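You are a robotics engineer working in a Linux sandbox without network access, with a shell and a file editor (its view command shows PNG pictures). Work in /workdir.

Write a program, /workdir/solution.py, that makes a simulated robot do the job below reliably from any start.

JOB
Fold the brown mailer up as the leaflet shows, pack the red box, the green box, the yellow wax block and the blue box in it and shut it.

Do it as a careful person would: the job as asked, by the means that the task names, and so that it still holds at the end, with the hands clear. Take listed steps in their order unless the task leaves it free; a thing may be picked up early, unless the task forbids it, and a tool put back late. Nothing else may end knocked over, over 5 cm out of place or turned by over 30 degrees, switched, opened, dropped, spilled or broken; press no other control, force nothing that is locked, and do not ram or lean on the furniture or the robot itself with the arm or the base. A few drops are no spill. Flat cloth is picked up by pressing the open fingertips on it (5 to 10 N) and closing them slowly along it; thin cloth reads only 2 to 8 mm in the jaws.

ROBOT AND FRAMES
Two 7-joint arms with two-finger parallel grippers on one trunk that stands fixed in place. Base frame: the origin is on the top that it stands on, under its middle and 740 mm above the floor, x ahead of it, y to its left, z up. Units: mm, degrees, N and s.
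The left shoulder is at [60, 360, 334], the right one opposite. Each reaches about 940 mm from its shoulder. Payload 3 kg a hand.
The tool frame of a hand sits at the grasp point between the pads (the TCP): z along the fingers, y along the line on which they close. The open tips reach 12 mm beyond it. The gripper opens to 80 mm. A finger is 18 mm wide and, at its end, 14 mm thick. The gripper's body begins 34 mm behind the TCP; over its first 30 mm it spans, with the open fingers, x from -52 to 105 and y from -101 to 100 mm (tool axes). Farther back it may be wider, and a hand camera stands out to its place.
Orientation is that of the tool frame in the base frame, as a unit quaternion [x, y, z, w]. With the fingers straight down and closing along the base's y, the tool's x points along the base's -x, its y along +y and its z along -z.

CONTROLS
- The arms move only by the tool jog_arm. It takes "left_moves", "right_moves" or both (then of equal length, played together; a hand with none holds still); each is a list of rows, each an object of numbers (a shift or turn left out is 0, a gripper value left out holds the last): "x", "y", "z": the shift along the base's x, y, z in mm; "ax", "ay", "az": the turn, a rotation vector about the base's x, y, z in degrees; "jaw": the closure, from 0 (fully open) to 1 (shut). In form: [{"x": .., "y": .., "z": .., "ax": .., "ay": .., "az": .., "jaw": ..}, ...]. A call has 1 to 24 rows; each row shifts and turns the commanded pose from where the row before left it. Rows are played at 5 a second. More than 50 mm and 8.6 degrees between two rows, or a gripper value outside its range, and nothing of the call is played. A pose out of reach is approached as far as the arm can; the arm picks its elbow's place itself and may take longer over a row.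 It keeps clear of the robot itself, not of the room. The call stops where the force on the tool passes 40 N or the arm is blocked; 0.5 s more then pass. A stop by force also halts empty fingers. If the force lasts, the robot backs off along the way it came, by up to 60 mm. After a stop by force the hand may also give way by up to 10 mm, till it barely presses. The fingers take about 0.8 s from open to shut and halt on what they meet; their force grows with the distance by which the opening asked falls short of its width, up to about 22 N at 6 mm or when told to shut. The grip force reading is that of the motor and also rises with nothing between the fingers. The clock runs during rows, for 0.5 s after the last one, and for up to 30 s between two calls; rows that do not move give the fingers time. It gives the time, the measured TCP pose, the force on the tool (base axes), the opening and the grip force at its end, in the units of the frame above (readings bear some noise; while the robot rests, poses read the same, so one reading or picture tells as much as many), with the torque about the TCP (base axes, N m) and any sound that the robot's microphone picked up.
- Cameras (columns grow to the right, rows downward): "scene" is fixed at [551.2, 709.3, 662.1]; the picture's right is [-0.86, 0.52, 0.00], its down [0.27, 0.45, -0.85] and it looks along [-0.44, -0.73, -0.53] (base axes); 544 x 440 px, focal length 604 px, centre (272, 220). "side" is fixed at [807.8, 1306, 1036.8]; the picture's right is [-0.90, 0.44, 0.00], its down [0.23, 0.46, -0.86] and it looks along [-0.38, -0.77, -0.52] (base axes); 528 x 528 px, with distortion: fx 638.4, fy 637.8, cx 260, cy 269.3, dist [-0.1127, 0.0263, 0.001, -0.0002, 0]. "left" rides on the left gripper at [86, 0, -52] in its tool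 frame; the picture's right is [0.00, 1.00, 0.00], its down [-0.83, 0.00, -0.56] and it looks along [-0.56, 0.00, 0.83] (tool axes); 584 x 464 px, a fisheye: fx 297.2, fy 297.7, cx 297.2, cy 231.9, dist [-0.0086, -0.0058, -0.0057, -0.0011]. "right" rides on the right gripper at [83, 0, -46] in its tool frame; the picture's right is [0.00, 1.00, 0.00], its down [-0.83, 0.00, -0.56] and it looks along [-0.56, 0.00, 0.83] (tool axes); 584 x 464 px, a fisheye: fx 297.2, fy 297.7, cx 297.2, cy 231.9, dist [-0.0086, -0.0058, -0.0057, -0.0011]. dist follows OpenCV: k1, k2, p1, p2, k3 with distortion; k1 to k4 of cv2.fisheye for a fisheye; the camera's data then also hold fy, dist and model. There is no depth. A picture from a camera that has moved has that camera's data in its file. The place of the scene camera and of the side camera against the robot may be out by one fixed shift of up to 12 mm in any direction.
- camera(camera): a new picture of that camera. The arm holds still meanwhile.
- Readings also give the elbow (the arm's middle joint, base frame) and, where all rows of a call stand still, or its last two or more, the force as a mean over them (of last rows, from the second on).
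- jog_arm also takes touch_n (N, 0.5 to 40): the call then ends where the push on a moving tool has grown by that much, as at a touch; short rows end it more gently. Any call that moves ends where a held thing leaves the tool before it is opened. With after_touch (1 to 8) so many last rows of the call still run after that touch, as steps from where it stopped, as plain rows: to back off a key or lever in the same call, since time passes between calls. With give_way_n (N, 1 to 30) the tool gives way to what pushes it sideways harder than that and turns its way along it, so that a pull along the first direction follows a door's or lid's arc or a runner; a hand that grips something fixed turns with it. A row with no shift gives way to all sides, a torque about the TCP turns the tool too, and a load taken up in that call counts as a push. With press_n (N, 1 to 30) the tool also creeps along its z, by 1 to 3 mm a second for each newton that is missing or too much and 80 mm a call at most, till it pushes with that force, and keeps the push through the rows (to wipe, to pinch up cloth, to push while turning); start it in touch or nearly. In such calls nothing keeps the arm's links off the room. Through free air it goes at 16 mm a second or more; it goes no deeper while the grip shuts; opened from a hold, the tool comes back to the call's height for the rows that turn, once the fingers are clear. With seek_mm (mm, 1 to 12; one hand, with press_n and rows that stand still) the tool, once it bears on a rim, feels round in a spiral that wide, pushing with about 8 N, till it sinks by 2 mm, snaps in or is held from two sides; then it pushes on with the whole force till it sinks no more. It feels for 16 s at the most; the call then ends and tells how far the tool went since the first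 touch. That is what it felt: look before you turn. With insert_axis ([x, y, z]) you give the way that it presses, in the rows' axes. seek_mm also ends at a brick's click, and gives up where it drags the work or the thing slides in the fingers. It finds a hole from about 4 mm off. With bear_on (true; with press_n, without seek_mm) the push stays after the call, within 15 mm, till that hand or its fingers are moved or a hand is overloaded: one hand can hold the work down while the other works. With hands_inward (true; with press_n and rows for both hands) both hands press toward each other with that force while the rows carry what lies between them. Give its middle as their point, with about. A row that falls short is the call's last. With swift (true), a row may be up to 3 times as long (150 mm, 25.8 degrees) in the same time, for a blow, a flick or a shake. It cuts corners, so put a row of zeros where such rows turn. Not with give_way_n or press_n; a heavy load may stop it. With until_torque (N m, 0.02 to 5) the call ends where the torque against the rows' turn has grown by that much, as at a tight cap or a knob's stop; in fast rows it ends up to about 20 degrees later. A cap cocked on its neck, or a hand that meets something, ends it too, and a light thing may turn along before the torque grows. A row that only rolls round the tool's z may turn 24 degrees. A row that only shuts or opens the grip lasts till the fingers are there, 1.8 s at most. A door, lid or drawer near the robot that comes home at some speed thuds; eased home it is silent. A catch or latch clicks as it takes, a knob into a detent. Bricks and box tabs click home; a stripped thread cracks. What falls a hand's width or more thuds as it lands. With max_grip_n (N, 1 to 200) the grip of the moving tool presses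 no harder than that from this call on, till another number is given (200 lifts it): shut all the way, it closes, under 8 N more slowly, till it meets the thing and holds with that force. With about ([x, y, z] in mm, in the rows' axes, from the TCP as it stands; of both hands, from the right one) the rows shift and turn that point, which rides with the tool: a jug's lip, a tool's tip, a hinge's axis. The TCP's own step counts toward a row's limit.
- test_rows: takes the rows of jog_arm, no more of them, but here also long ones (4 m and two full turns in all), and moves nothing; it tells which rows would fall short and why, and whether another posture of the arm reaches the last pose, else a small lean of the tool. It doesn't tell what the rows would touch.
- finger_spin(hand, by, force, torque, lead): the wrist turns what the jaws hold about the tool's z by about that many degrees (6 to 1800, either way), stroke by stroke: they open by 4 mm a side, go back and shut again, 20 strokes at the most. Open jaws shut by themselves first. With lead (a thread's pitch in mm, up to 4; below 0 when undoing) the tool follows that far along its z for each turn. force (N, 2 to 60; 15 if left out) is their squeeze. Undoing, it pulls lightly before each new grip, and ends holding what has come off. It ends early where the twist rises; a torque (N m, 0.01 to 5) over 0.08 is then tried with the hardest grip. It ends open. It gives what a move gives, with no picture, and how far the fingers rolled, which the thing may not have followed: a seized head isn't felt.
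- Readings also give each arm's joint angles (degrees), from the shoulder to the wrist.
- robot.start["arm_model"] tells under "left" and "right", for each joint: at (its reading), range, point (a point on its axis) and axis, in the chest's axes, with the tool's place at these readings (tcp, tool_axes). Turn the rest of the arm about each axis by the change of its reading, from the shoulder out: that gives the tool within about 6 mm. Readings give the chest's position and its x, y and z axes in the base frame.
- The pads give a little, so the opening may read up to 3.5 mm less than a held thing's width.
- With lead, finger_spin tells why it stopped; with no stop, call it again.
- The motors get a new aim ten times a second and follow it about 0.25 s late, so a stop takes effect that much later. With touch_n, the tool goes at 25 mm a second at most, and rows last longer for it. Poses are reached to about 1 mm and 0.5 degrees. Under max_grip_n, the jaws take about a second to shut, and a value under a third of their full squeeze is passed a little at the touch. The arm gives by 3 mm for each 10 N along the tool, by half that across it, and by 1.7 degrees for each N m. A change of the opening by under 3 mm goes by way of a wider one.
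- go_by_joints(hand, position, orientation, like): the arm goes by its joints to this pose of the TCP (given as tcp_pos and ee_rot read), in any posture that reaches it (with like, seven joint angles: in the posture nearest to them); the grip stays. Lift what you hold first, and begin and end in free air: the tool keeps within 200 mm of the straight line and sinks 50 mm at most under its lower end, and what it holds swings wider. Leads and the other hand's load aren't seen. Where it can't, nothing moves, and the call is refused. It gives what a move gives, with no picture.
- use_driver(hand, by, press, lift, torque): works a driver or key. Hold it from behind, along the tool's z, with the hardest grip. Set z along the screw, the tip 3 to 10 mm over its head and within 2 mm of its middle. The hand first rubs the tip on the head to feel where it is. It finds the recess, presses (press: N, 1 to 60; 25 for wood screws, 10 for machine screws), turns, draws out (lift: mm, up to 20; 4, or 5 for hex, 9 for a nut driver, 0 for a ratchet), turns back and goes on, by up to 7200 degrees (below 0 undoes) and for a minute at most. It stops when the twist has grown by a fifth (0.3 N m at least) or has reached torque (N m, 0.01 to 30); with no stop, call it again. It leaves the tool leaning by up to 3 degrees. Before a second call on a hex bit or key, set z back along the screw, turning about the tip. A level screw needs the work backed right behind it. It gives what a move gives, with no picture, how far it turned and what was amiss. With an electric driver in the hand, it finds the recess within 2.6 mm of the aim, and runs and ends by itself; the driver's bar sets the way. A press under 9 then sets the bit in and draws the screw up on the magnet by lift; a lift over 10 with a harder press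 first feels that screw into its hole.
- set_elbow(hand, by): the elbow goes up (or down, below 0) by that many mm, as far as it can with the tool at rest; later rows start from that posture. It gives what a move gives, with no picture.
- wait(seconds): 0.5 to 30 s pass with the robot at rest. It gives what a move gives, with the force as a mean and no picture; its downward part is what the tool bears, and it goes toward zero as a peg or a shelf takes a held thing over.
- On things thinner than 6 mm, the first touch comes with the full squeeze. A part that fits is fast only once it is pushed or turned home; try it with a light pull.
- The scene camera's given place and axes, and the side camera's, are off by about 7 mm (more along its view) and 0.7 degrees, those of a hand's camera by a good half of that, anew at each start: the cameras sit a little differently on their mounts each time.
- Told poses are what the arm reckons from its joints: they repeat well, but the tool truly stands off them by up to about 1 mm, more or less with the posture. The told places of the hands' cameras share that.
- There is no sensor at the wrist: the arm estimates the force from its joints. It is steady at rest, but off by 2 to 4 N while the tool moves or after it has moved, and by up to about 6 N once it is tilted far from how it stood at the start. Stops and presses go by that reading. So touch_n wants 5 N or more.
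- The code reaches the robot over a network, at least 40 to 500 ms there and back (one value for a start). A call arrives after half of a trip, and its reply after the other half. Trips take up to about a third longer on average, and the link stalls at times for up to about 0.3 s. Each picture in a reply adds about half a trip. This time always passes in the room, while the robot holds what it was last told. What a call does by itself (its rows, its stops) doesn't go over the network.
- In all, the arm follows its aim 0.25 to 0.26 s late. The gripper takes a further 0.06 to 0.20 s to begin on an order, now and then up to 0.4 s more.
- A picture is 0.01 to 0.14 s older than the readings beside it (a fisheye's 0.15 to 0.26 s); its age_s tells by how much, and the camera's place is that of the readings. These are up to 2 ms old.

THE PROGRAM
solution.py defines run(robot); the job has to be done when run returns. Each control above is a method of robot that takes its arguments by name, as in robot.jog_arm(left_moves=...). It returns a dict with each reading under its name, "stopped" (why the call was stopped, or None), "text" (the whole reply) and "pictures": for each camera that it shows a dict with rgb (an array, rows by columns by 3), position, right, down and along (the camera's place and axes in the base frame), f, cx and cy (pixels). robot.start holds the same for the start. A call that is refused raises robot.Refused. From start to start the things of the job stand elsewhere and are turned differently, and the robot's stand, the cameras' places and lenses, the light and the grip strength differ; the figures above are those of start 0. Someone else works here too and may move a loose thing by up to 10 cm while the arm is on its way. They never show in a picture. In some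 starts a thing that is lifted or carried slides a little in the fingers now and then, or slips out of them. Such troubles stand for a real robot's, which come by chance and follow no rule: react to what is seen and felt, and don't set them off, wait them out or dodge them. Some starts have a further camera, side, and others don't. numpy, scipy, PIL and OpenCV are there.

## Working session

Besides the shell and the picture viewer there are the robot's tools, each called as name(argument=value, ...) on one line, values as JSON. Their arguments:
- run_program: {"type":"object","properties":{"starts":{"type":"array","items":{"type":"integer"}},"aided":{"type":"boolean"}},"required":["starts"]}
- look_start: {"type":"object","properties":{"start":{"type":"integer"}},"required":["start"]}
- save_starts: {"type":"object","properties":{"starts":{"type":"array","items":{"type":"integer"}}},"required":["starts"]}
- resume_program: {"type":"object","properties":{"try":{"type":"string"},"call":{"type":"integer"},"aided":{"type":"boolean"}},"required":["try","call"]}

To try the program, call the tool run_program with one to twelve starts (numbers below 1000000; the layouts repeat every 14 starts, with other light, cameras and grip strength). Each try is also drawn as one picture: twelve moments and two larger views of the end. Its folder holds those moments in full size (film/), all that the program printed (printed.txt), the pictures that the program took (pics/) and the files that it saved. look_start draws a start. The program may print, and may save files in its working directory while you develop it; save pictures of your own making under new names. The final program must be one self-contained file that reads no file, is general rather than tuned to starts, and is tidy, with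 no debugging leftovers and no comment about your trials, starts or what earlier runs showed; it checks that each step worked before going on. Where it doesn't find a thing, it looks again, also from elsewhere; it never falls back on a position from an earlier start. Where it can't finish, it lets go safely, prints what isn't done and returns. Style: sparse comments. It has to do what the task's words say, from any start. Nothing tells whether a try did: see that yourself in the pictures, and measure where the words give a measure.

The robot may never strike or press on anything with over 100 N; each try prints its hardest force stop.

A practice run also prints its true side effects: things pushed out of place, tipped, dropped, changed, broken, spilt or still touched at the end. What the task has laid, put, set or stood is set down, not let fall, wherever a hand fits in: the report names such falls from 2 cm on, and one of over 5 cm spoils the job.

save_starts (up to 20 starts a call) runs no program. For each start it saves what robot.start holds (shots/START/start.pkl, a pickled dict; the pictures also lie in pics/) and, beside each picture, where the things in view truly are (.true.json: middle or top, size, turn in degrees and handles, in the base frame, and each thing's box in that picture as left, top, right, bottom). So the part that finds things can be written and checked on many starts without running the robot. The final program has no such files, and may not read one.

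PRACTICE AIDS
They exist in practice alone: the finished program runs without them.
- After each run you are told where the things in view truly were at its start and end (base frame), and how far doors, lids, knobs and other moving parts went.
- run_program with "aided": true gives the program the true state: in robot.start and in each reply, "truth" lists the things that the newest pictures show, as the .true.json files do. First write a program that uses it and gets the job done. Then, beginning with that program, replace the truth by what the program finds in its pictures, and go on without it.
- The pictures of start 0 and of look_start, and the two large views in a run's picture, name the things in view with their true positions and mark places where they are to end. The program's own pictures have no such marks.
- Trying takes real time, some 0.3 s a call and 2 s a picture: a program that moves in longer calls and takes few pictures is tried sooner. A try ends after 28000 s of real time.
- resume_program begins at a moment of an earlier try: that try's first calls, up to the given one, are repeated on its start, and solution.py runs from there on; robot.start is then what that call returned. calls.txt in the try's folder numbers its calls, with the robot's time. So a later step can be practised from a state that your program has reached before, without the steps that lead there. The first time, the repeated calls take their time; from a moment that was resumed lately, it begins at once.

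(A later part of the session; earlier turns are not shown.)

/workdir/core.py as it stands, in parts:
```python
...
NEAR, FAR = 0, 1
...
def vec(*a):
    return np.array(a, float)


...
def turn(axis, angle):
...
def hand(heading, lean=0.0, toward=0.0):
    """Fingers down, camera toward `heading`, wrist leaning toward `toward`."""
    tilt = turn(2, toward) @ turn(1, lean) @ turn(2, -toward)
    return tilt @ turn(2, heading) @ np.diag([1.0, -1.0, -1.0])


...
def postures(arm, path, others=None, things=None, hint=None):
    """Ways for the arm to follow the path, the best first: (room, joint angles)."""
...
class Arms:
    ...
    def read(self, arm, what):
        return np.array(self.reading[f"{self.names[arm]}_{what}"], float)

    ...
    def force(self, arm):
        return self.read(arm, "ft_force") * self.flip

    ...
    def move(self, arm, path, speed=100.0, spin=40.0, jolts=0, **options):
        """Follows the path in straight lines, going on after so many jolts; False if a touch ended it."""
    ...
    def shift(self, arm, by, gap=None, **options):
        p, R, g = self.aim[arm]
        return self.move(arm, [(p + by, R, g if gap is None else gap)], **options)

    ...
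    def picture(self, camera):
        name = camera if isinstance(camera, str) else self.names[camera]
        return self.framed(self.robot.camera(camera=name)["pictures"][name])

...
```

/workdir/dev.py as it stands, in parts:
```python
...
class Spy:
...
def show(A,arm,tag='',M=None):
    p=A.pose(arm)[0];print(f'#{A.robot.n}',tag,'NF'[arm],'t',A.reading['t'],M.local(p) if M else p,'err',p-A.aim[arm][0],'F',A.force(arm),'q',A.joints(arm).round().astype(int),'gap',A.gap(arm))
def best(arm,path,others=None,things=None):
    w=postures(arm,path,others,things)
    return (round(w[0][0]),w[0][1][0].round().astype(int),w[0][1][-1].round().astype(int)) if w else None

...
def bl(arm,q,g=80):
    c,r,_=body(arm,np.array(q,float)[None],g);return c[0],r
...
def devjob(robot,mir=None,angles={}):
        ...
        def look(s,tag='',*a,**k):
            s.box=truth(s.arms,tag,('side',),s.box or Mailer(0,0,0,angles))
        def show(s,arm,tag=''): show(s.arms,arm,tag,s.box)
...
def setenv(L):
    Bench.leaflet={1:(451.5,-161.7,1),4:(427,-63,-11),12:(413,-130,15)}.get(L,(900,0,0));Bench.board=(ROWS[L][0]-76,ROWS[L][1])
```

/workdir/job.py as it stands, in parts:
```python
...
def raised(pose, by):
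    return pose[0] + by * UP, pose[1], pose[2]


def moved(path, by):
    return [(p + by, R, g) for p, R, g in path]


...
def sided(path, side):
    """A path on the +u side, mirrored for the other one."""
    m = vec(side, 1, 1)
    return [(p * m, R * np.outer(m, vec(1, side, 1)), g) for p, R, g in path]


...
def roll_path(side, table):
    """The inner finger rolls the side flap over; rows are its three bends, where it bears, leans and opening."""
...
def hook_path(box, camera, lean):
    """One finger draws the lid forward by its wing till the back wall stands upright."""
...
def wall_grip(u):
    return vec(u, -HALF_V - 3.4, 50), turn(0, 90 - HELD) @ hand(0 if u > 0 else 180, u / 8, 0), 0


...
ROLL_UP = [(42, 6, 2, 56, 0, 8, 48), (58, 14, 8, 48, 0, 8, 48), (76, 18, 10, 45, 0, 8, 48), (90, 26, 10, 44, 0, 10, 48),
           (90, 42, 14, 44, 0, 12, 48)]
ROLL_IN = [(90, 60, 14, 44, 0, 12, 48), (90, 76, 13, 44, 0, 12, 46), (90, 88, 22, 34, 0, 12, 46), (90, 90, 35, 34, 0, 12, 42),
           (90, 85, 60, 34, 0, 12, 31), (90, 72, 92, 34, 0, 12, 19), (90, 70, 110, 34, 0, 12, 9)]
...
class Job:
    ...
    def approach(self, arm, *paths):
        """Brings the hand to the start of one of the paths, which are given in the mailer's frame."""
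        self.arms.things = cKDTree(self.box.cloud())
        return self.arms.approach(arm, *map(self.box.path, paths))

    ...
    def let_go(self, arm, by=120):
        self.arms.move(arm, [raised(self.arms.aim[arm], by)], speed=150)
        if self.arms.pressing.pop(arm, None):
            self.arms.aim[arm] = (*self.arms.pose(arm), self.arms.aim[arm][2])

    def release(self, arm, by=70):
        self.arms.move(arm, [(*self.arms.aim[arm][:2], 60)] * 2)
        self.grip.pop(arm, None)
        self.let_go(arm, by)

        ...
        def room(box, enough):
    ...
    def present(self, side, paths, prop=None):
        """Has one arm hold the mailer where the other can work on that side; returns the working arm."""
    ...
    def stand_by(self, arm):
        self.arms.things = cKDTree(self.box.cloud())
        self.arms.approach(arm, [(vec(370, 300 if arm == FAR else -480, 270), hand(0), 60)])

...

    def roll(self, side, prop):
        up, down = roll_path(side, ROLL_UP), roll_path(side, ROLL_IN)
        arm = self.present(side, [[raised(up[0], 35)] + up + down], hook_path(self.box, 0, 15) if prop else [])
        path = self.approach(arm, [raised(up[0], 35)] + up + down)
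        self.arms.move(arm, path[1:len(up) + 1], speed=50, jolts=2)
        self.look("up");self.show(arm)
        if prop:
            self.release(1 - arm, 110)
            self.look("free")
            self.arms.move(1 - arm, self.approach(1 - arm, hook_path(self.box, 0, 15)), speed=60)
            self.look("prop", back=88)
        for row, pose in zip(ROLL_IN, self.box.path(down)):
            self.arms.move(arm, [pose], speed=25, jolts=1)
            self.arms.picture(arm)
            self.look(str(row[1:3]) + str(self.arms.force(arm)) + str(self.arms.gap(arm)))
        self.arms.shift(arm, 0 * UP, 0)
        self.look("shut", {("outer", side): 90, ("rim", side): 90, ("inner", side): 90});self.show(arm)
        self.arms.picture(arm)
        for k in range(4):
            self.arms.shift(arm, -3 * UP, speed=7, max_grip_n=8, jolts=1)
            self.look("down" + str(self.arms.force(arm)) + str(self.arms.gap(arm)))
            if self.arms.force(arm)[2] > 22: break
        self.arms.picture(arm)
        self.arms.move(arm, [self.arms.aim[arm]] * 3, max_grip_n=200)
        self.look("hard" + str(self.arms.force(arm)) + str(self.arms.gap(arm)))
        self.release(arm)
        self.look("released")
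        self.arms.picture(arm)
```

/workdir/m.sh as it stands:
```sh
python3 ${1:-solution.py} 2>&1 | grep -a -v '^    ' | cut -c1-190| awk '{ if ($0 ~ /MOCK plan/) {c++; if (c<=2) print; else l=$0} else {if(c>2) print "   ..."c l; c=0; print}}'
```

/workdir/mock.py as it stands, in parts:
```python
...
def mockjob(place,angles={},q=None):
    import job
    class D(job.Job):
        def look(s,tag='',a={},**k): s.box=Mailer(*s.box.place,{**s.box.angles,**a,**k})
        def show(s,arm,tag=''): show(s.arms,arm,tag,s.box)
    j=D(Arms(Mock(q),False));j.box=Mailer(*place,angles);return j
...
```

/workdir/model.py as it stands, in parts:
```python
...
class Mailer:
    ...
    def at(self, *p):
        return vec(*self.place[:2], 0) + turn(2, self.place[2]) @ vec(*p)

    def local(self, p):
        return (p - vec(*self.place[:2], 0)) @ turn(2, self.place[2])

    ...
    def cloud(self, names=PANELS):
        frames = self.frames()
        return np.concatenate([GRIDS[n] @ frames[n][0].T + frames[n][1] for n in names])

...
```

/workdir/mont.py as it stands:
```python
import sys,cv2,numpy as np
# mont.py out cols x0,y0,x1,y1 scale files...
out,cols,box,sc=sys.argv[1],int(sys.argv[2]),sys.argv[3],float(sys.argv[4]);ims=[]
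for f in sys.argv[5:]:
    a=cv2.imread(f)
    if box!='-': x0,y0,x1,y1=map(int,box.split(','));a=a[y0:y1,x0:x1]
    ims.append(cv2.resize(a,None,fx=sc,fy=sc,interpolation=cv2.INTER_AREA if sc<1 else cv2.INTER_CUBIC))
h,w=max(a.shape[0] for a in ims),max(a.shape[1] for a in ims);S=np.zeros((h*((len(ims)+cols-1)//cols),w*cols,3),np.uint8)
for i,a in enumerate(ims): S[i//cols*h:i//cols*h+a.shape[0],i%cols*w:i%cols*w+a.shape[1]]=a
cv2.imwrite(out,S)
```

resume_program(try="049_start0", call=120, aided=true)

```text
start 0: the program ran to its end; ended at 472 s after 125 calls; force stops 0; side effects: mailer right dust is still touched; picture: runs/051_start0/film.png
truly, at the start (base frame, mm): brown mailer middle [142.0, -195.0, 2.0], turned 87.0 degrees; red box middle [97.0, 179.0, 22.0], turned 89.0 degrees; brown mailer inside top [138.0, -195.0, 3.0], turned 87.0 degrees; green box middle [29.0, 179.0, 22.0], turned 89.0 degrees; yellow wax block middle [229.0, 177.0, 21.0], turned 89.0 degrees; blue box middle [164.0, 178.0, 21.0], turned 89.0 degrees
truly, at the end (base frame, mm): brown mailer middle [292.0, -93.0, 2.0], turned 95.0 degrees; red box middle [97.0, 179.0, 22.0], turned 89.0 degrees; brown mailer inside top [288.0, -93.0, 3.0], turned 95.0 degrees; green box middle [29.0, 179.0, 22.0], turned 89.0 degrees; yellow wax block middle [229.0, 177.0, 21.0], turned 89.0 degrees; blue box middle [164.0, 178.0, 21.0], turned 89.0 degrees; brown mailer right lid wing middle [188.0, 14.0, 124.0], turned to 0.9 degrees (shut 90.0, open 0.0); brown mailer left inner wall middle [302.0, -205.0, 72.0], turned to 44.6 degrees (shut 90.0, open 0.0); brown mailer left wall top middle [304.0, -234.0, 54.0], turned to 55.2 degrees (shut 90.0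, open 0.0); brown mailer left front ear middle [338.0, -192.0, 33.0], turned to 84.4 degrees (shut 90.0, open 0.0); brown mailer left back ear middle [261.0, -200.0, 35.0], turned to 81.3 degrees (shut 90.0, open 0.0); brown mailer left outer wall middle [303.0, -215.0, 26.0], turned to 51.7 degrees (shut 90.0, open 0.0); brown mailer left lid wing middle [208.0, -216.0, 124.0], turned to -1.3 degrees (shut 90.0, open 0.0); brown mailer right inner wall middle [276.0, 80.0, 74.0], turned to 0.8 degrees (shut 90.0, open 0.0); brown mailer right back ear middle [243.0, 8.0, 35.0], turned to 80.5 degrees (shut 90.0, open 0.0); brown mailer right wall top middle [278.0, 57.0, 48.0], turned to 4.6 degrees (shut 90.0, open 0.0)
truly, parts that move: brown mailer left front ear turns from 90 (shut) to 0 (open) degrees: -8.3 at the start, -8.3 to 141.8 on the way, 84.4 at the end; brown mailer front wall turns from 90 (shut) to 0 (open) degrees: 89.8 at the start, 84.6 to 89.8 on the way, 86.5 at the end; brown mailer left outer wall turns from 90 (shut) to 0 (open) degrees: 0.4 at the start, 0.3 to 90.4 on the way, 51.7 at the end; brown mailer left wall top turns from 90 (shut) to 0 (open) degrees: -0 at the start, -0 to 98 on the way, 55.2 at the end; brown mailer left back ear turns from 90 (shut) to 0 (open) degrees: -0.9 at the start, -0.9 to 139.7 on the way, 81.3 at the end; brown mailer left inner wall turns from 90 (shut) to 0 (open) degrees: -0 at the start, -0 to 77.7 on the way, 44.6 at the end; brown mailer back wall turns from 90 (shut) to 0 (open) degrees: 69.4 at the start, 68.9 to 85.9 on the way, 83.8 at the end; brown mailer right front ear turns from 90 (shut) to 0 (open) degrees: 84.8 at the start, 84.6 to 89.3 on the way, 84.6 at the end
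7
#66  N t 414.2 [-100.5  -33.7  141.4] err [ 0.1 -1.   2.1] F [ 1.5  1.1 -0.7] q [  16   -4   20  157   22   30 -114] gap 0.0
#68 rest [283. -73. 130.]  front=86 fe+=85 be+=81 outer+=46 rim+=5 fe-=83 outer-=49
station -1 (np.float64(15.024534571106813), array([285., -90., 100.])) 141
#74 steered [286. -90. 100.] z2 tilt1 front=87 back=71 fe+=85 be+=81 outer+=45 rim+=5 fe-=84 outer-=48
#78 up [286. -89. 100.] z2 tilt1 front=87 fe+=85 be+=81 outer+=45 rim+=5 fe-=90 be-=97 outer-=90 rim-=45 inner-=13
#78  N t 436.0 [-100.6   -1.6  107.4] err [-0.7 -0.6 -0.4] F [ 0.9 -1.5  1.3] q [  90  -14  -63  166  -17   33 -146] gap 47.3
#81 free [286. -89. 100.]  front=87 back=71 fe+=85 fe-=90 be-=97 outer-=90 rim-=45 inner-=12
#86 prop [288. -88.  98.]  be+=81 rim+=5 fe-=90 be-=90 outer-=90 rim-=46 inner-=10
#89 (60, 14)[-0.6  1.   3.6]48.1 [289. -86.  98.]  be+=81 rim+=5 fe-=90 be-=90 outer-=90 rim-=63 inner-=11
#92 (76, 13)[0.5 2.4 3.8]45.8 [288. -84.  98.]  be+=81 rim+=5 fe-=89 be-=90 outer-=89 rim-=82 inner-=10
#95 (88, 22)[0.3 2.1 5.3]45.6 [288. -84.  98.]  front=87 be+=81 fe-=90 be-=92 outer-=90 rim-=91 inner-=23
#98 (90, 35)[1.  3.5 4.5]42.1 [289. -85.  98.]  front=87 be+=82 fe-=90 be-=91 outer-=90 rim-=96 inner-=32
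#101 (85, 60)[1.8 2.  5.4]30.2 [289. -88.  98.]  front=87 back=86 rim+=5 fe-=90 be-=90 outer-=90 rim-=98 inner-=45
#104 (72, 92)[0.1 4.9 6.3]19.7 [288. -86.  98.]  front=87 be+=82 rim+=5 fe-=90 be-=90 outer-=89 rim-=97 inner-=64
#107 (70, 110)[ 0.2  7.1 11.7]18.3 [289. -89.  97.] z2 tilt1 front=87 be+=82 rim+=5 fe-=90 be-=90 outer-=89 rim-=92 inner-=71
#109 shut [289. -89.  97.] z2 tilt1 front=87 be+=82 rim+=5 fe-=90 be-=90 outer-=89 rim-=92 inner-=71
#109  N t 459.2 [-96.9  -4.2  47.4] err [0.8 0.9 2.3] F [ 0.1  6.9 11.5] q [  97   15  -53  162   48   26 -190] gap 18.3
#112 down[ 1.9  3.8 18.4]18.9 [289. -89.  97.] z2 tilt3 front=87 be+=81 rim+=5 fe-=90 be-=89 outer-=89 rim-=92 inner-=71
#114 down[ 3.   5.5 20.5]19.6 [289. -89.  97.] z2 tilt4 front=87 be+=81 rim+=5 fe-=90 be-=89 outer-=89 rim-=92 inner-=71
#116 down[ 2.   6.2 19.4]20.6 [289. -90.  97.] z3 tilt4 front=87 be+=81 rim+=5 fe-=90 be-=89 outer-=89 rim-=92 inner-=72
#118 down[ 2.5  4.8 20.3]21.3 [290. -90.  97.] z3 tilt6 front=87 back=85 be+=81 fe-=90 be-=89 outer-=89 rim-=92 inner-=72
#121 hard[ 2.4  3.8 18.9]19.9 [289. -90.  97.] z3 tilt5 front=87 be+=81 rim+=5 fe-=90 be-=90 outer-=89 rim-=87 inner-=78
#124 released [292. -93.  95.]  be+=80 rim+=5 fe-=84 be-=81 outer-=52 rim-=55 inner-=45
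```

```bash
cd /workdir && ls runs/051_start0/pics/*right.png && python3 mont.py v/a.png 3 120,120,480,420 1.6 $(ls runs/051_start0/pics/*right.png | tail -9) && tail -45 runs/051_start0/calls.txt | tr '\n' ';'
```

```text
runs/051_start0/pics/246_right.png
runs/051_start0/pics/250_right.png
runs/051_start0/pics/253_right.png
runs/051_start0/pics/256_right.png
runs/051_start0/pics/259_right.png
runs/051_start0/pics/262_right.png
runs/051_start0/pics/265_right.png
runs/051_start0/pics/269_right.png
runs/051_start0/pics/278_right.png
runs/051_start0/pics/284_right.png
201 439.5 s camera;202 441.3 s go_by_joints;203 442.9 s go_by_joints;204 443.9 s jog_arm;205 447.2 s jog_arm;206 447.3 s camera;207 448.7 s jog_arm;208 448.8 s camera;209 448.9 s camera;210 450.6 s jog_arm;211 450.7 s camera;212 450.8 s camera;213 452.0 s jog_arm;214 452.1 s camera;215 452.2 s camera;216 453.7 s jog_arm;217 453.8 s camera;218 453.9 s camera;219 454.9 s jog_arm;220 455.0 s camera;221 455.1 s camera;222 456.6 s jog_arm;223 456.7 s camera;224 456.8 s camera;225 458.2 s jog_arm;226 458.2 s camera;227 458.3 s camera;228 459.2 s jog_arm;229 459.2 s camera;230 459.3 s camera;231 461.1 s jog_arm;232 461.1 s camera;233 462.9 s jog_arm;234 463.0 s camera;235 464.7 s jog_arm;236 464.8 s camera;237 466.6 s jog_arm;238 466.7 s camera;239 466.8 s camera;240 468.0 s jog_arm;241 468.1 s camera;242 470.4 s jog_arm;243 471.8 s jog_arm;244 471.9 s camera;245 472.0 s camera;
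```

View /workdir/v/a.png

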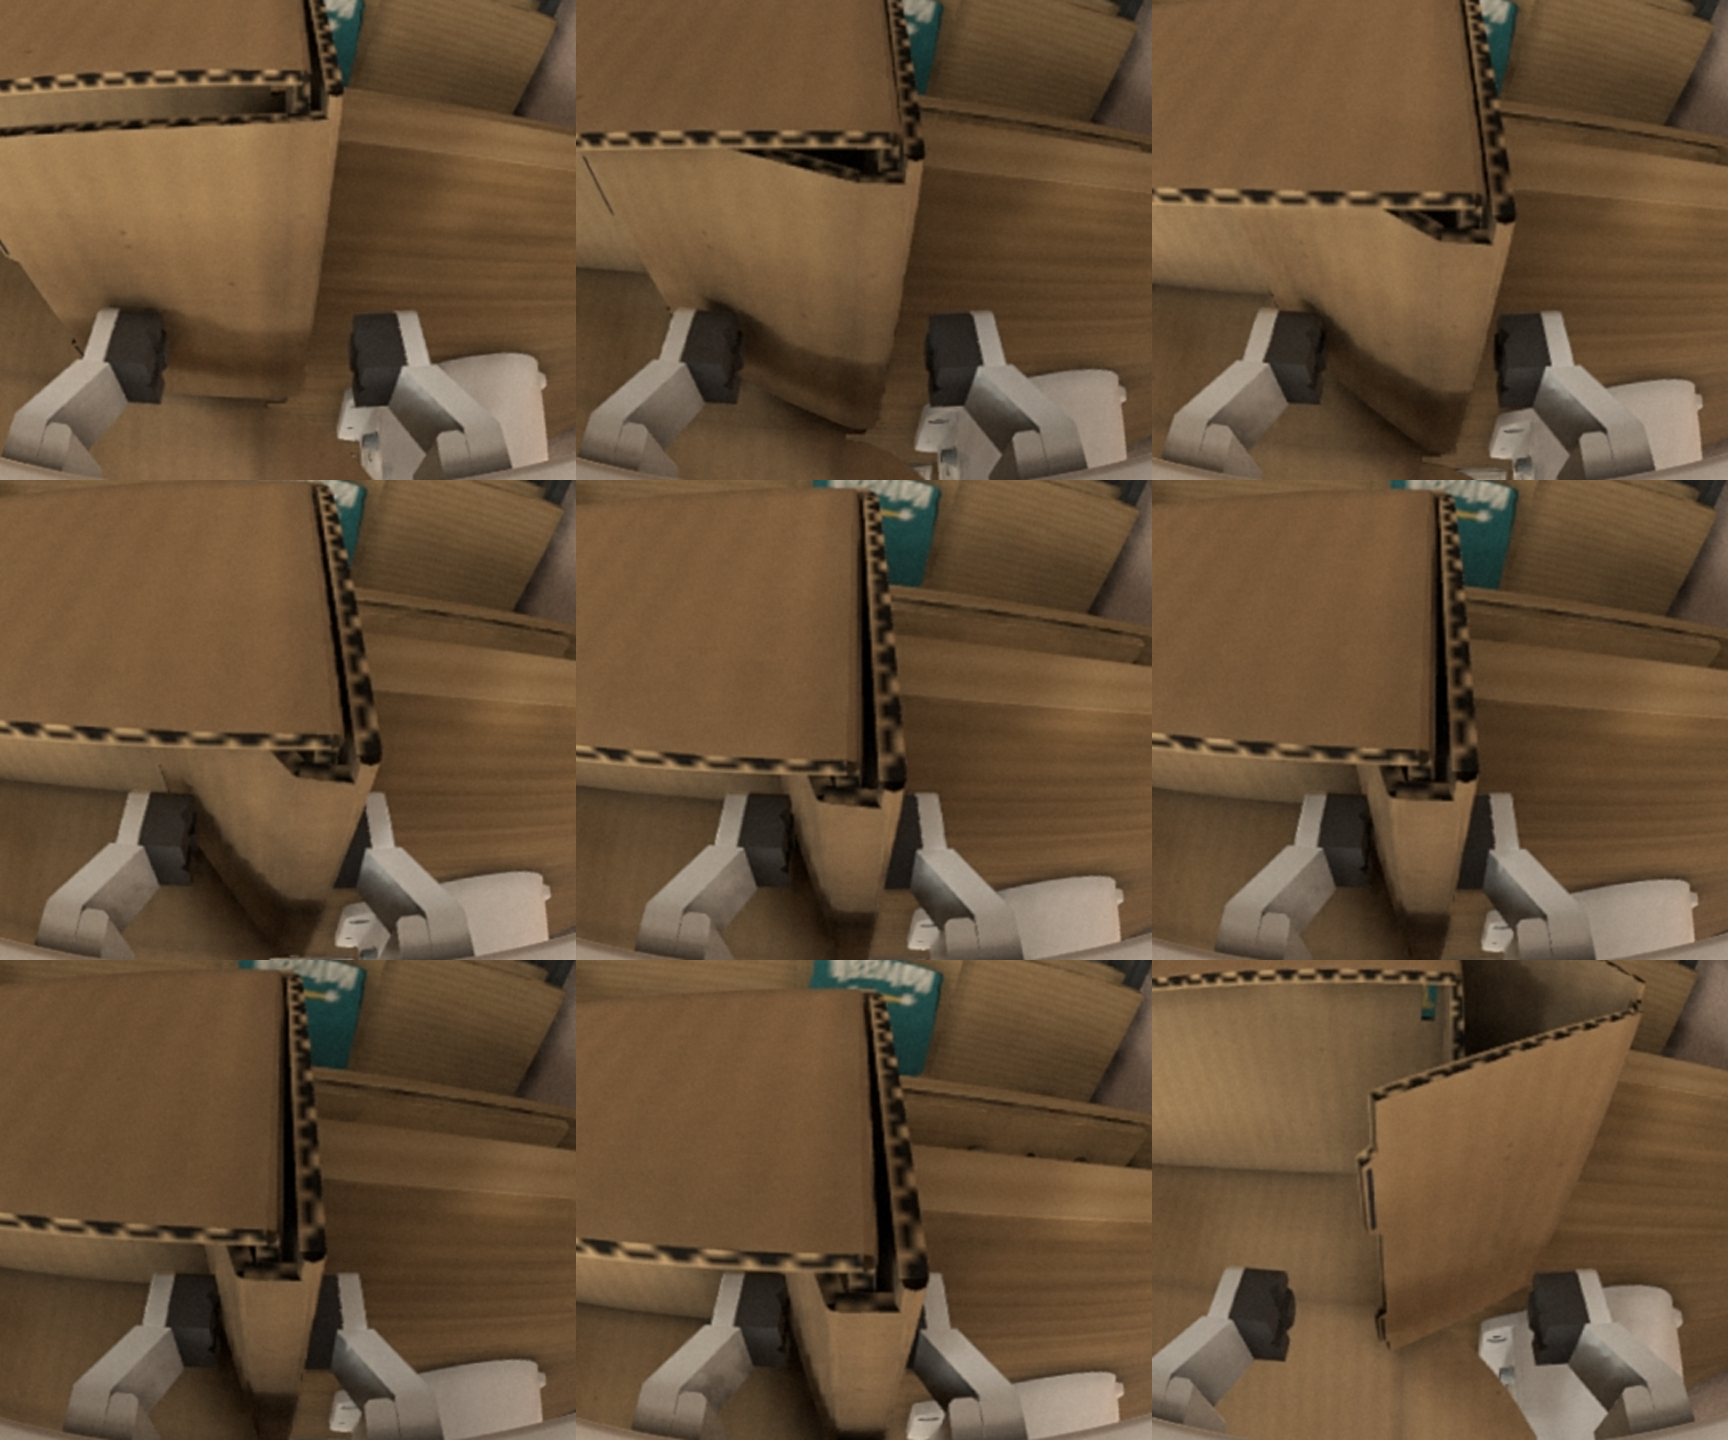

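```bash
cd /workdir
cat > solution.py <<'E'
import sys;sys.path.insert(0,'/workdir')
from dev import *
from job import *
def work(j):
    A=j.arms;arm=NEAR;side=-1
    def lk(t): j.look(t+str(A.force(arm))+str(A.gap(arm)))
    path=roll_path(side,[(90,97,50,38,-6,12,32),(90,97,62,39,-12,12,30)])
    A.move(arm,j.box.path(path),speed=25);lk('in')
    A.shift(arm,0*UP,0);lk('shut')
    p=j.box.local(A.aim[arm][0])
    for lean,du in ((-8,1),(-4,2),(0,4),(4,6),(0,6),(-4,6),(-8,6),(-12,6),(-16,6)):
        R=sided([(p,turn(0,12)@hand(-90,lean,0),0)],side)[0][1]
        A.move(arm,[(A.aim[arm][0],turn(2,j.box.place[2])@R,0)],spin=10);lk(f'lean {lean}')
        if 'click' in A.heard: break
    A.picture(arm);j.show(arm)
def run(robot):
    try: work(devjob(robot,False,{'lid':-12}))
    except Failed as e: print('FAILED',e)
E
```

```text
(no output)
```

resume_program(try="051_start0", call=221, aided=true)

```text
start 0: the program ran to its end; ended at 467 s after 20 calls; force stops 0; side effects: mailer left side is still touched; mailer left inner is still touched; picture: runs/052_start0/film.png
truly, at the start (base frame, mm): brown mailer middle [142.0, -195.0, 2.0], turned 87.0 degrees; red box middle [97.0, 179.0, 22.0], turned 89.0 degrees; brown mailer inside top [138.0, -195.0, 3.0], turned 87.0 degrees; green box middle [29.0, 179.0, 22.0], turned 89.0 degrees; yellow wax block middle [229.0, 177.0, 21.0], turned 89.0 degrees; blue box middle [164.0, 178.0, 21.0], turned 89.0 degrees
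truly, at the end (base frame, mm): brown mailer middle [289.0, -81.0, 2.0], turned 97.0 degrees; red box middle [97.0, 179.0, 22.0], turned 89.0 degrees; brown mailer inside top [285.0, -81.0, 3.0], turned 97.0 degrees; green box middle [29.0, 179.0, 22.0], turned 89.0 degrees; yellow wax block middle [229.0, 177.0, 21.0], turned 89.0 degrees; blue box middle [164.0, 178.0, 21.0], turned 89.0 degrees; brown mailer left inner wall middle [301.0, -176.0, 35.0], turned to 100.8 degrees (shut 90.0, open 0.0); brown mailer left outer wall middle [302.0, -183.0, 34.0], turned to 90.4 degrees (shut 90.0, open 0.0); brown mailer left wall top middle [302.0, -179.0, 66.0], turned to 79.5 degrees (shut 90.0, open 0.0); brown mailer right lid wing middle [187.0, 23.0, 125.0], turned to 0.9 degrees (shut 90.0, open 0.0); brown mailer left front ear middle [339.0, -175.0, 34.0], turned to 90.0 degrees (shut 90.0, open 0.0); brown mailer left back ear middle [264.0, -184.0, 35.0], turned to 90.0 degrees (shut 90.0, open 0.0); brown mailer right inner wall middle [268.0, 92.0, 73.0], turned to 0.8 degrees (shut 90.0, open 0.0); brown mailer right back ear middle [238.0, 18.0, 34.0], turned to 80.8 degrees (shut 90.0, open 0.0); brown mailer front wall middle [355.0, -72.0, 33.0], turned to 86.5 degrees (shut 90.0, open 0.0); brown mailer right wall top middle [271.0, 70.0, 48.0], turned to 4.6 degrees (shut 90.0, open 0.0)
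truly, parts that move: brown mailer left front ear turns from 90 (shut) to 0 (open) degrees: -8.3 at the start, -8.3 to 141.8 on the way, 90 at the end; brown mailer front wall turns from 90 (shut) to 0 (open) degrees: 89.8 at the start, 84.6 to 89.8 on the way, 86.5 at the end; brown mailer left outer wall turns from 90 (shut) to 0 (open) degrees: 0.4 at the start, 0.3 to 90.5 on the way, 90.4 at the end; brown mailer left wall top turns from 90 (shut) to 0 (open) degrees: -0 at the start, -0 to 98.1 on the way, 79.5 at the end; brown mailer left back ear turns from 90 (shut) to 0 (open) degrees: -0.9 at the start, -0.9 to 139.7 on the way, 90 at the end; brown mailer left inner wall turns from 90 (shut) to 0 (open) degrees: -0 at the start, -0 to 110.8 on the way, 100.8 at the end; brown mailer back wall turns from 90 (shut) to 0 (open) degrees: 69.4 at the start, 68.9 to 86 on the way, 86 at the end; brown mailer right front ear turns from 90 (shut) to 0 (open) degrees: 84.8 at the start, 84.6 to 89.3 on the way, 84.6 at the end
#1 start [289. -88.  98.]  front=87 back=86 rim+=5 fe-=90 be-=90 outer-=90 rim-=98 inner-=45
#3 in[-0.6  2.1  0.8]33.5 [291. -90.  98.]  front=87 back=86 rim+=5 fe-=90 be-=90 outer-=89 rim-=98 inner-=56
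#5 shut[ 0.5 -0.4  3.7]15.8 [289. -82.  98.]  front=86 be+=81 rim+=5 fe-=91 be-=91 outer-=90 rim-=68 inner-=108
#7 lean -8[-0.5  0.8  3.6]11.0 [288. -81.  98.]  front=87 be+=81 rim+=5 fe-=90 be-=90 outer-=90 rim-=70 inner-=110
#9 lean -4[0.3 0.5 3.7]9.8 [288. -81.  98.]  front=87 be+=81 rim+=5 fe-=90 be-=90 outer-=90 rim-=70 inner-=110
#11 lean 0[-0.3  2.1  5.3]9.1 [289. -81.  98.]  front=86 be+=81 rim+=5 fe-=90 be-=90 outer-=90 rim-=70 inner-=110
#13 lean 4[1.9 0.7 6.1]9.1 [290. -79.  97.] z6 tilt3 front=86 be+=81 rim+=5 fe-=90 be-=90 outer-=90 rim-=69 inner-=111
#15 lean 0[0.8 2.5 4.9]9.1 [290. -79.  97.]  front=86 be+=81 rim+=5 fe-=90 be-=90 outer-=90 rim-=70 inner-=110
#17 lean -4[1.1 2.3 1.7]9.6 [290. -80.  97.]  front=86 be+=81 rim+=5 fe-=90 be-=90 outer-=90 rim-=74 inner-=106
  ! 18 jog_arm ['heard: click, click']
#19 lean -8[0.7 0.5 2.1]10.8 [289. -81.  97.]  front=86 be+=81 rim+=5 fe-=90 be-=90 outer-=90 rim-=80 inner-=101
#20  N t 466.9 [-99.3  -3.8  42.9] err [-0.  -0.1  0.1] F [0.7 0.5 2.1] q [ 102   19  -55  160   39   28 -178] gap 10.8
```

```bash
cd /workdir
python3 - <<'E'
s=open('job.py').read()
a=s.index("ROLL_IN = ");b=s.index("SPOTS = ")
s=s[:a]+'''ROLL_IN = [(90, 60, 14, 44, 0, 12, 48), (90, 76, 13, 44, 0, 12, 46), (90, 88, 22, 34, 0, 12, 46), (90, 94, 32, 34, 0, 12, 42),
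           (90, 97, 48, 37, -6, 12, 34), (90, 97, 62, 39, -12, 12, 30)]
'''+s[b:]
a=s.index("        for row, pose in zip(ROLL_IN")
s=s[:a]+'''        self.arms.move(arm, self.box.path(down), speed=25, jolts=1)
        self.look("in");self.show(arm)
        self.arms.heard = ""
        self.arms.shift(arm, 0 * UP, 0)
        for lean in (0, -12, 0, -16, 0, -20):
            R = self.box.path(sided([(UP, turn(0, 12) @ hand(-90, lean, 0), 0)], side))[0][1]
            self.arms.move(arm, [(self.arms.aim[arm][0], R, 0)], spin=12)
            self.look("rock");self.show(arm)
            if "click" in self.arms.heard:
                break
        self.release(arm)
        self.look("released", {("outer", side): 90, ("rim", side): 90, ("inner", side): 90})
'''
open('job.py','w').write(s)
E
tail -3 runs/052_start0/calls.txt
cat > solution.py <<'E'
import sys;sys.path.insert(0,'/workdir')
from dev import *
from job import *
def work(j):
    A=j.arms
    if not MOCK:
        j.release(NEAR);j.look('rel');A.picture(NEAR)
        A.move(FAR,moved([A.aim[FAR]],j.box.at(0,20,0)-j.box.at(0,0,0)));j.let_go(FAR,70);j.look('unhooked')
    j.stand_by(FAR)
    j.roll(1,False)
    j.release(NEAR);j.look('rel');A.picture(NEAR);A.picture(FAR)
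MOCK=False
def run(robot):
    try: work(devjob(robot,False,{'lid':-12,('outer',1):45,('front ear',1):85}))
    except Failed as e: print('FAILED',e)
if __name__=='__main__':
    from mock import *
    setenv(0);MOCK=True
    a={'front':87,'back':84,'lid':-12,('outer',1):45,('outer',-1):90,('rim',-1):90,('inner',-1):90}
    for s in (1,-1): a.update({('front ear',s):88,('back ear',s):88})
    j=mockjob((289,-81,97),a,[[2,-38,-24,161,-18,55,-187],[10,-39,1,164,0,55,-169]]);t=time.time()
    try: work(j)
    except Failed as e: print('FAILED',e)
    print(j.arms.reading['t'],j.arms.robot.n,time.time()-t)
E
export OMP_NUM_THREADS=1; ./m.sh
```

```text
239 466.9 s jog_arm
240 467.0 s camera
241 467.1 s camera
  MOCK plan F [370. 300. 270.] room 30 [  10  -39    1  164    0   55 -169] [  10  -39    1  164    0   55 -169] 2 {}
station 1 (np.float64(-0.7411582720430658), array([ 270., -115.,   76.])) 590
FAILED there is no room to work on the mailer's side
4.0 2 46.84536051750183
```

```bash
cd /workdir && cat > t.py <<'E'
from mock import *
from job import *
setenv(0)
a={'front':86,'back':84,'lid':-12,('outer',1):45,('outer',-1):90,('rim',-1):90,('inner',-1):90}
for s in (1,-1): a.update({('front ear',s):88,('back ear',s):88})
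up,down=roll_path(1,ROLL_UP),roll_path(1,ROLL_IN)
for pl in [(270,-115,76),(280,-150,90),(290,-150,100),(290,-120,90),(290,-190,90),(270,-150,110),(290,-150,70),(260,-150,60)]:
    M=Mailer(*pl,a);T=cKDTree(M.cloud())
    h=postures(NEAR,M.path([wall_grip(-70)]),None,T)
    if not h: print(pl,'no holder');continue
    o=bl(NEAR,h[0][1][-1],3)
    print(pl,'box',round(M.room()),'hold',round(h[0][0]),[ (b and b[0]) for b in (best(FAR,M.path(up),o,None),best(FAR,M.path(down),o,None),best(FAR,M.path(up),None,T),best(FAR,M.path(down),None,T),best(FAR,M.path(up+down)))],best(FAR,M.path(up+down),None,T))
E
export OMP_NUM_THREADS=1; python3 t.py
```

```text
(270, -115, 76) box 41 hold 30 [-39, -55, 30, 30, 30] (28, array([ -17,    3,   58,  158,    3,   28, -155]), array([  18,   31,   38,  132,  -29,   44, -116]))
(280, -150, 90) box 34 hold 30 [-41, -62, 30, 30, 30] (30, array([  12,    0,   39,  161,   15,   25, -143]), array([  31,   30,   28,  129,  -15,   42, -111]))
(290, -150, 100) box 24 hold 30 [-41, -62, 30, 30, 30] (30, array([  34,   -3,   23,  164,   22,   23, -134]), array([  44,   27,   16,  131,   -1,   39, -111]))
(290, -120, 90) box 24 hold 30 [-37, -50, 30, 30, 30] (30, array([  10,   -3,   38,  163,   18,   26, -149]), array([  29,   27,   27,  133,  -15,   40, -114]))
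(290, -190, 90) box 24 hold 30 [-40, -67, 30, 30, 30] (29, array([  27,    5,   25,  154,   10,   27, -136]), array([  43,   32,   19,  121,   -8,   45, -115]))
(270, -150, 110) box 44 hold 30 [-40, -66, 30, 30, 30] (30, array([  65,   -6,    2,  169,   26,   19, -118]), array([  65,   24,   -1,  134,   18,   37, -113]))
(290, -150, 70) box 20 hold 30 [-40, -59, 30, 29, 30] (26, array([ -22,   19,   60,  145,  -25,   35, -140]), array([  16,   39,   42,  121,  -37,   52, -118]))
(260, -150, 60) box 47 hold 30 [-38, -72, 30, 27, 30] (21, array([  98,   19,  -52,  142,   29,   38, -187]), array([ 105,   39,  -42,  123,   30,   49, -170]))
```

```bash
cd /workdir && cat > t.py <<'E'
from mock import *
from job import *
a={'front':86,'back':84,'lid':-12,('outer',1):45,('outer',-1):90,('rim',-1):90,('inner',-1):90}
for s in (1,-1): a.update({('front ear',s):88,('back ear',s):88})
up,down=roll_path(1,ROLL_UP),roll_path(1,ROLL_IN)
for L in (0,4):
  setenv(L)
  for pl in [(285,-85,97),(270,-100,85),(280,-120,90),(285,-150,100),(270,-100,110),(270,-150,110)]:
    M=Mailer(*pl,a);T=cKDTree(M.cloud());s=''
    for H in (hand(180),hand(0),hand(180,12,180),hand(0,12,180)):
        h=postures(NEAR,M.path([(vec(-114,-5,45),H,70)]),None,T)
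        if not h: s+=' none';continue
        o=bl(NEAR,h[0][1][-1],3)
        s+=f' | {h[0][0]:.0f} '+str([ (b and b[0]) for b in (best(FAR,M.path(up),o,T),best(FAR,M.path(down),o,T))])
    print(pl,'box',round(M.room()),s)
E
export OMP_NUM_THREADS=1; python3 t.py
```

```text
(285, -85, 97) box 29  | 30 [29, 27] | 30 [29, -17] | 30 [-7, -13] | 30 [-7, -13]
(270, -100, 85) box 43  | 17 [30, 27] | 30 [30, -17] | 30 [-6, -16] | 30 [-6, -16]
(280, -120, 90) box 34  | 15 [30, 27] | 30 [30, -17] | 30 [-6, -16] | 30 [-6, -16]
(285, -150, 100) box 29  | 19 [30, 27] | 30 [30, -17] | 30 [-6, -16] | 30 [-6, -16]
(270, -100, 110) box 39  | 20 [7, 27] | 28 [7, -17] | 30 [-7, -15] | 30 [-7, -15]
(270, -150, 110) box 44  | 28 [-50, -50] | 30 [-53, -52] | 30 [-5, -16] | 30 [-5, -16]
(285, -85, 97) box 29  | 30 [29, 27] | 30 [29, -17] | 30 [-7, -13] | 30 [-7, -13]
(270, -100, 85) box 43  | 17 [30, 27] | 30 [30, -17] | 30 [-6, -16] | 30 [-6, -16]
(280, -120, 90) box 34  | 15 [30, 27] | 30 [30, -17] | 30 [-6, -16] | 30 [-6, -16]
(285, -150, 100) box 26  | 19 [30, 27] | 30 [30, -17] | 30 [-6, -16] | 30 [-6, -16]
(270, -100, 110) box 37  | 20 [7, 27] | 28 [7, -17] | 30 [-7, -15] | 30 [-7, -15]
(270, -150, 110) box 29  | 28 [-50, -50] | 30 [-53, -52] | 30 [-5, -16] | 30 [-5, -16]
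```

```bash
cd /workdir && python3 - <<'E'
s=open('job.py').read()
a=s.index("    def roll(self")
s=s[:a]+'''    def first_roll(self):
        up, down = roll_path(-1, ROLL_UP), roll_path(-1, ROLL_IN)
        self.present(-1, [[raised(up[0], 35)] + up + down], hook_path(self.box, 0, 15))
        self.roll_up(NEAR, -1)
        self.release(FAR, 110)
        self.look("free")
        self.arms.move(FAR, self.approach(FAR, hook_path(self.box, 0, 15)), speed=60)
        self.look("prop", back=86)
        self.roll_in(NEAR, -1)
        self.arms.shift(FAR, self.box.at(0, 20, 0) - self.box.at(0, 0, 0))
        self.let_go(FAR, 70)

    def second_roll(self):
        self.stand_by(FAR)
        backstop = vec(-115, -5, 45), hand(180), 70
        self.arms.move(NEAR, self.approach(NEAR, moved([backstop], vec(-10, 0, 70)) + moved([backstop], vec(-10, 0, 0)) + [backstop]))
        self.roll_up(FAR, 1)
        self.arms.shift(NEAR, self.box.at(-15, 0, 0) - self.box.at(0, 0, 0))
        self.roll_in(FAR, 1)
        self.let_go(NEAR)

    def roll_up(self, arm, side):
        up, down = roll_path(side, ROLL_UP), roll_path(side, ROLL_IN)
        path = self.approach(arm, [raised(up[0], 35)] + up + down)
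        self.arms.move(arm, path[1:len(up) + 1], speed=50, jolts=2)
        self.look("up", {("outer", side): 90, ("rim", side): 45, ("inner", side): 12});self.show(arm)

    def roll_in(self, arm, side):
        self.arms.move(arm, self.box.path(roll_path(side, ROLL_IN)), speed=25, jolts=1)
        self.look("in");self.show(arm)
        self.arms.heard = ""
        self.arms.shift(arm, 0 * UP, 0)
        for lean in (0, -12, 0, -16, 0, -20):
            R = self.box.path(sided([(UP, turn(0, 12) @ hand(-90, lean, 0), 0)], side))[0][1]
            self.arms.move(arm, [(self.arms.aim[arm][0], R, 0)], spin=12)
            self.look("rock");self.show(arm)
            if "click" in self.arms.heard:
                break
        self.release(arm)
        self.look("released", {("outer", side): 90, ("rim", side): 90, ("inner", side): 90})
'''
open('job.py','w').write(s)
s=open('solution.py').read()
s=s.replace("""    j.stand_by(FAR)
    j.roll(1,False)
    j.release(NEAR);j.look('rel');A.picture(NEAR);A.picture(FAR)""","    j.second_roll();j.look('rel');A.picture(NEAR);A.picture(FAR)")
open('solution.py','w').write(s)
E
export OMP_NUM_THREADS=1; ./m.sh
```

```text
  MOCK plan F [370. 300. 270.] room 30 [  10  -39    1  164    0   55 -169] [  10  -39    1  164    0   55 -169] 2 {}
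  MOCK plan N [ 309.2 -204.5   45. ] none
FAILED the right arm finds no free way
4.0 2 0.047177791595458984
```

resume_program(try="052_start0", call=241, aided=true)

```text
start 0: the program ran to its end; ended at 477 s after 10 calls; force stops 0; side effects: none; picture: runs/053_start0/film.png
truly, at the start (base frame, mm): brown mailer middle [142.0, -195.0, 2.0], turned 87.0 degrees; red box middle [97.0, 179.0, 22.0], turned 89.0 degrees; brown mailer inside top [138.0, -195.0, 3.0], turned 87.0 degrees; green box middle [29.0, 179.0, 22.0], turned 89.0 degrees; yellow wax block middle [229.0, 177.0, 21.0], turned 89.0 degrees; blue box middle [164.0, 178.0, 21.0], turned 89.0 degrees
truly, at the end (base frame, mm): brown mailer middle [289.0, -80.0, 2.0], turned 97.0 degrees; red box middle [97.0, 179.0, 22.0], turned 89.0 degrees; brown mailer inside top [285.0, -80.0, 3.0], turned 97.0 degrees; green box middle [29.0, 179.0, 22.0], turned 89.0 degrees; yellow wax block middle [229.0, 177.0, 21.0], turned 89.0 degrees; blue box middle [164.0, 178.0, 21.0], turned 89.0 degrees; brown mailer left wall top middle [302.0, -179.0, 65.0], turned to 79.5 degrees (shut 90.0, open 0.0); brown mailer left inner wall middle [301.0, -175.0, 35.0], turned to 99.7 degrees (shut 90.0, open 0.0); brown mailer left outer wall middle [302.0, -183.0, 33.0], turned to 89.6 degrees (shut 90.0, open 0.0); brown mailer left front ear middle [339.0, -175.0, 33.0], turned to 89.5 degrees (shut 90.0, open 0.0); brown mailer left back ear middle [264.0, -184.0, 34.0], turned to 89.5 degrees (shut 90.0, open 0.0); brown mailer left lid wing middle [215.0, -206.0, 125.0], turned to -1.3 degrees (shut 90.0, open 0.0); brown mailer lid middle [201.0, -91.0, 124.0], turned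 to -11.6 degrees (shut 90.0, open 0.0); brown mailer front wall middle [355.0, -72.0, 33.0], turned to 86.5 degrees (shut 90.0, open 0.0); brown mailer back wall middle [223.0, -88.0, 33.0], turned to 84.3 degrees (shut 90.0, open 0.0); brown mailer tuck flap middle [174.0, -94.0, 210.0], turned to -0.7 degrees (shut 90.0, open 0.0)
truly, parts that move: brown mailer left inner wall turns from 90 (shut) to 0 (open) degrees: 45.2 at the start, 45.2 to 110.8 on the way, 99.7 at the end; brown mailer left wall top turns from 90 (shut) to 0 (open) degrees: 98 at the start, 68.4 to 98.1 on the way, 79.5 at the end; brown mailer left outer wall turns from 90 (shut) to 0 (open) degrees: 89.5 at the start, 89.4 to 90.5 on the way, 89.6 at the end; brown mailer right lid wing turns from 90 (shut) to 0 (open) degrees: 0.9 at the start, 0.9 to 0.9 on the way, 0.9 at the end; brown mailer left front ear turns from 90 (shut) to 0 (open) degrees: 89.5 at the start, 89.5 to 91.5 on the way, 89.5 at the end; brown mailer left back ear turns from 90 (shut) to 0 (open) degrees: 89.6 at the start, 89.5 to 91.1 on the way, 89.5 at the end; brown mailer right inner wall turns from 90 (shut) to 0 (open) degrees: 0.8 at the start, 0.8 to 0.8 on the way, 0.8 at the end; brown mailer front wall turns from 90 (shut) to 0 (open) degrees: 86.6 at the start, 86.5 to 86.6 on the way, 86.5 at the end
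#1 start [289. -81.  97.]  front=86 be+=81 rim+=5 fe-=90 be-=90 outer-=90 rim-=80 inner-=101
#4 rel [289. -80.  97.]  be+=81 rim+=5 fe-=90 be-=90 outer-=90 rim-=80 inner-=100
#8 unhooked [289. -80.  97.]  front=86 lid=-12 fe-=90 be-=90 outer-=90 rim-=80 inner-=100
FAILED the right arm finds no free way
```

```bash
cd /workdir && cat > t.py <<'E'
from mock import *
from job import *
a={'front':86,'back':84,'lid':-12,('outer',1):45,('outer',-1):90,('rim',-1):90,('inner',-1):90}
for s in (1,-1): a.update({('front ear',s):88,('back ear',s):88})
up,down=roll_path(1,ROLL_UP),roll_path(1,ROLL_IN)
for L in (0,):
  setenv(L)
  for pl in [(289,-80,97),(270,-100,85),(280,-120,90),(270,-100,110)]:
    M=Mailer(*pl,a);T=cKDTree(M.cloud());s=''
    for H in (hand(180),hand(180,8,-90),hand(180,15,-90),hand(180,12,-135)):
        b=(vec(-115,-10,45),H,60)
        h=postures(NEAR,M.path(moved([b], vec(-10, 0, 45)) + moved([b], vec(-10, 0, 0)) + [b]),None,T)
        if not h: s+=' none';continue
        o=bl(NEAR,h[0][1][-1],3)
        s+=f' | {h[0][0]:.0f} {h[0][1][-1].round()}'+str([ (b and b[0]) for b in (best(FAR,M.path(up),o,T),best(FAR,M.path(down),o,T))])
    print(pl,'box',round(M.room()),s)
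E
export OMP_NUM_THREADS=1; python3 t.py
```

```text
(289, -80, 97) box 25  | 3 [ 11.  10.  12. 168. -40.   3. -34.][28, 27] | 28 [ 61.   9. -22. 166.  30.  15. -88.][27, 25] | 30 [ 33.   9.   1. 163.  17.  23. -80.][24, 24] | 30 [   9.    9.   26.  166.   39.   12. -101.][22, 21]
(270, -100, 85) box 43  none none | 7 [-23.   7.  53. 172.  11.  16. -66.][30, 26] none
(280, -120, 90) box 34  none none | 19 [-34.   9.  54. 170.  -6.  19. -63.][30, 26] | 0 [ -24.    8.   54.  173.   43.    8. -102.][19, 17]
(270, -100, 110) box 39  | 7 [  62.   10.  -18.  168.   49.    4. -114.][-4, -5] | 30 [ 45.   8. -11. 167.  14.  14. -90.][7, 23] | 30 [ 30.   9.   1. 163.   7.  24. -86.][7, 12] | 30 [  34.    8.   -0.  165.   38.   17. -114.][-2, -4]
```

```bash
cd /workdir && python3 - <<'E'
s=open('job.py').read()
a=s.index("        backstop = vec(");b=s.index("        self.roll_up(FAR, 1)")
s=s[:a]+'''        backstops = [[(vec(u, -10, z), hand(180, lean, -90), 60) for u, z in ((-125, 100), (-125, 45), (-115, 45))]
                     for lean in (10, 18)]
        self.arms.move(NEAR, self.approach(NEAR, *backstops))
'''+s[b:]
s=s.replace('''        for lean in (0, -12, 0, -16, 0, -20):
            R = self.box.path(sided([(UP, turn(0, 12) @ hand(-90, lean, 0), 0)], side))[0][1]
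''','''        for lean in (1, -16, 1, -20, 1, -20):
            R = self.box.path(sided([(UP, turn(0, 12) @ hand(-90, lean, 0), 0)], side))[0][1]
''')
open('job.py','w').write(s)
s=open('solution.py').read()
a=s.index("    if not MOCK");b=s.index("    j.second_roll")
s=s[:a]+s[b:]
open('solution.py','w').write(s)
E
export OMP_NUM_THREADS=1; ./m.sh; tail -2 runs/053_start0/calls.txt
```

```text
  MOCK plan F [370. 300. 270.] room 30 [  10  -39    1  164    0   55 -169] [  10  -39    1  164    0   55 -169] 2 {}
  MOCK plan N [ 313. -194.   45.] room 30 [ 46  -7 -17 168   4  27 -71] [ 50   8 -13 165  24  17 -84] 5 {}
   ...3  MOCK plan F [281.  11.  43.] room 25 [   1  -25   52  170   44   40 -160] [  11   27   40  141  -23   37 -103] 15 {'slack': (4, 0)}
#8  F t 18.6 [ 99.2  -2.5 107.8] err [-0. -0. -0.] F [0. 0. 0.] q [ -11   12   63  151   -1   29 -120] gap 48.0
#10  F t 23.6 [92.3 -3.1 42.8] err [-0. -0. -0.] F [0. 0. 0.] q [  13   26   39  141  -21   37 -104] gap 30.0
#12  F t 26.8 [92.4 -3.1 43. ] err [0.1 0.  0.2] F [0. 0. 0.] q [   6   25   42  149  -19   20 -108] gap 2.0
#13  F t 29.2 [92.5 -3.2 43.1] err [0.1 0.1 0.3] F [0. 0. 0.] q [  15   27   38  138  -22   42 -103] gap 2.0
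#14  F t 31.6 [92.5 -3.3 43.3] err [0.2 0.2 0.5] F [0. 0. 0.] q [   6   25   42  149  -19   20 -109] gap 2.0
#15  F t 34.2 [92.6 -3.4 43.4] err [0.2 0.3 0.6] F [0. 0. 0.] q [  18   28   37  136  -22   48 -102] gap 2.0
#16  F t 36.8 [92.7 -3.4 43.7] err [0.3 0.3 0.9] F [0. 0. 0.] q [   6   25   41  149  -19   20 -109] gap 2.0
#17  F t 39.4 [92.8 -3.5 43.8] err [0.4 0.5 1. ] F [0. 0. 0.] q [  18   28   37  136  -22   47 -102] gap 2.0
44.0 20 0.2780795097351074
250 476.4 s go_by_joints
251 477.4 s jog_arm
```

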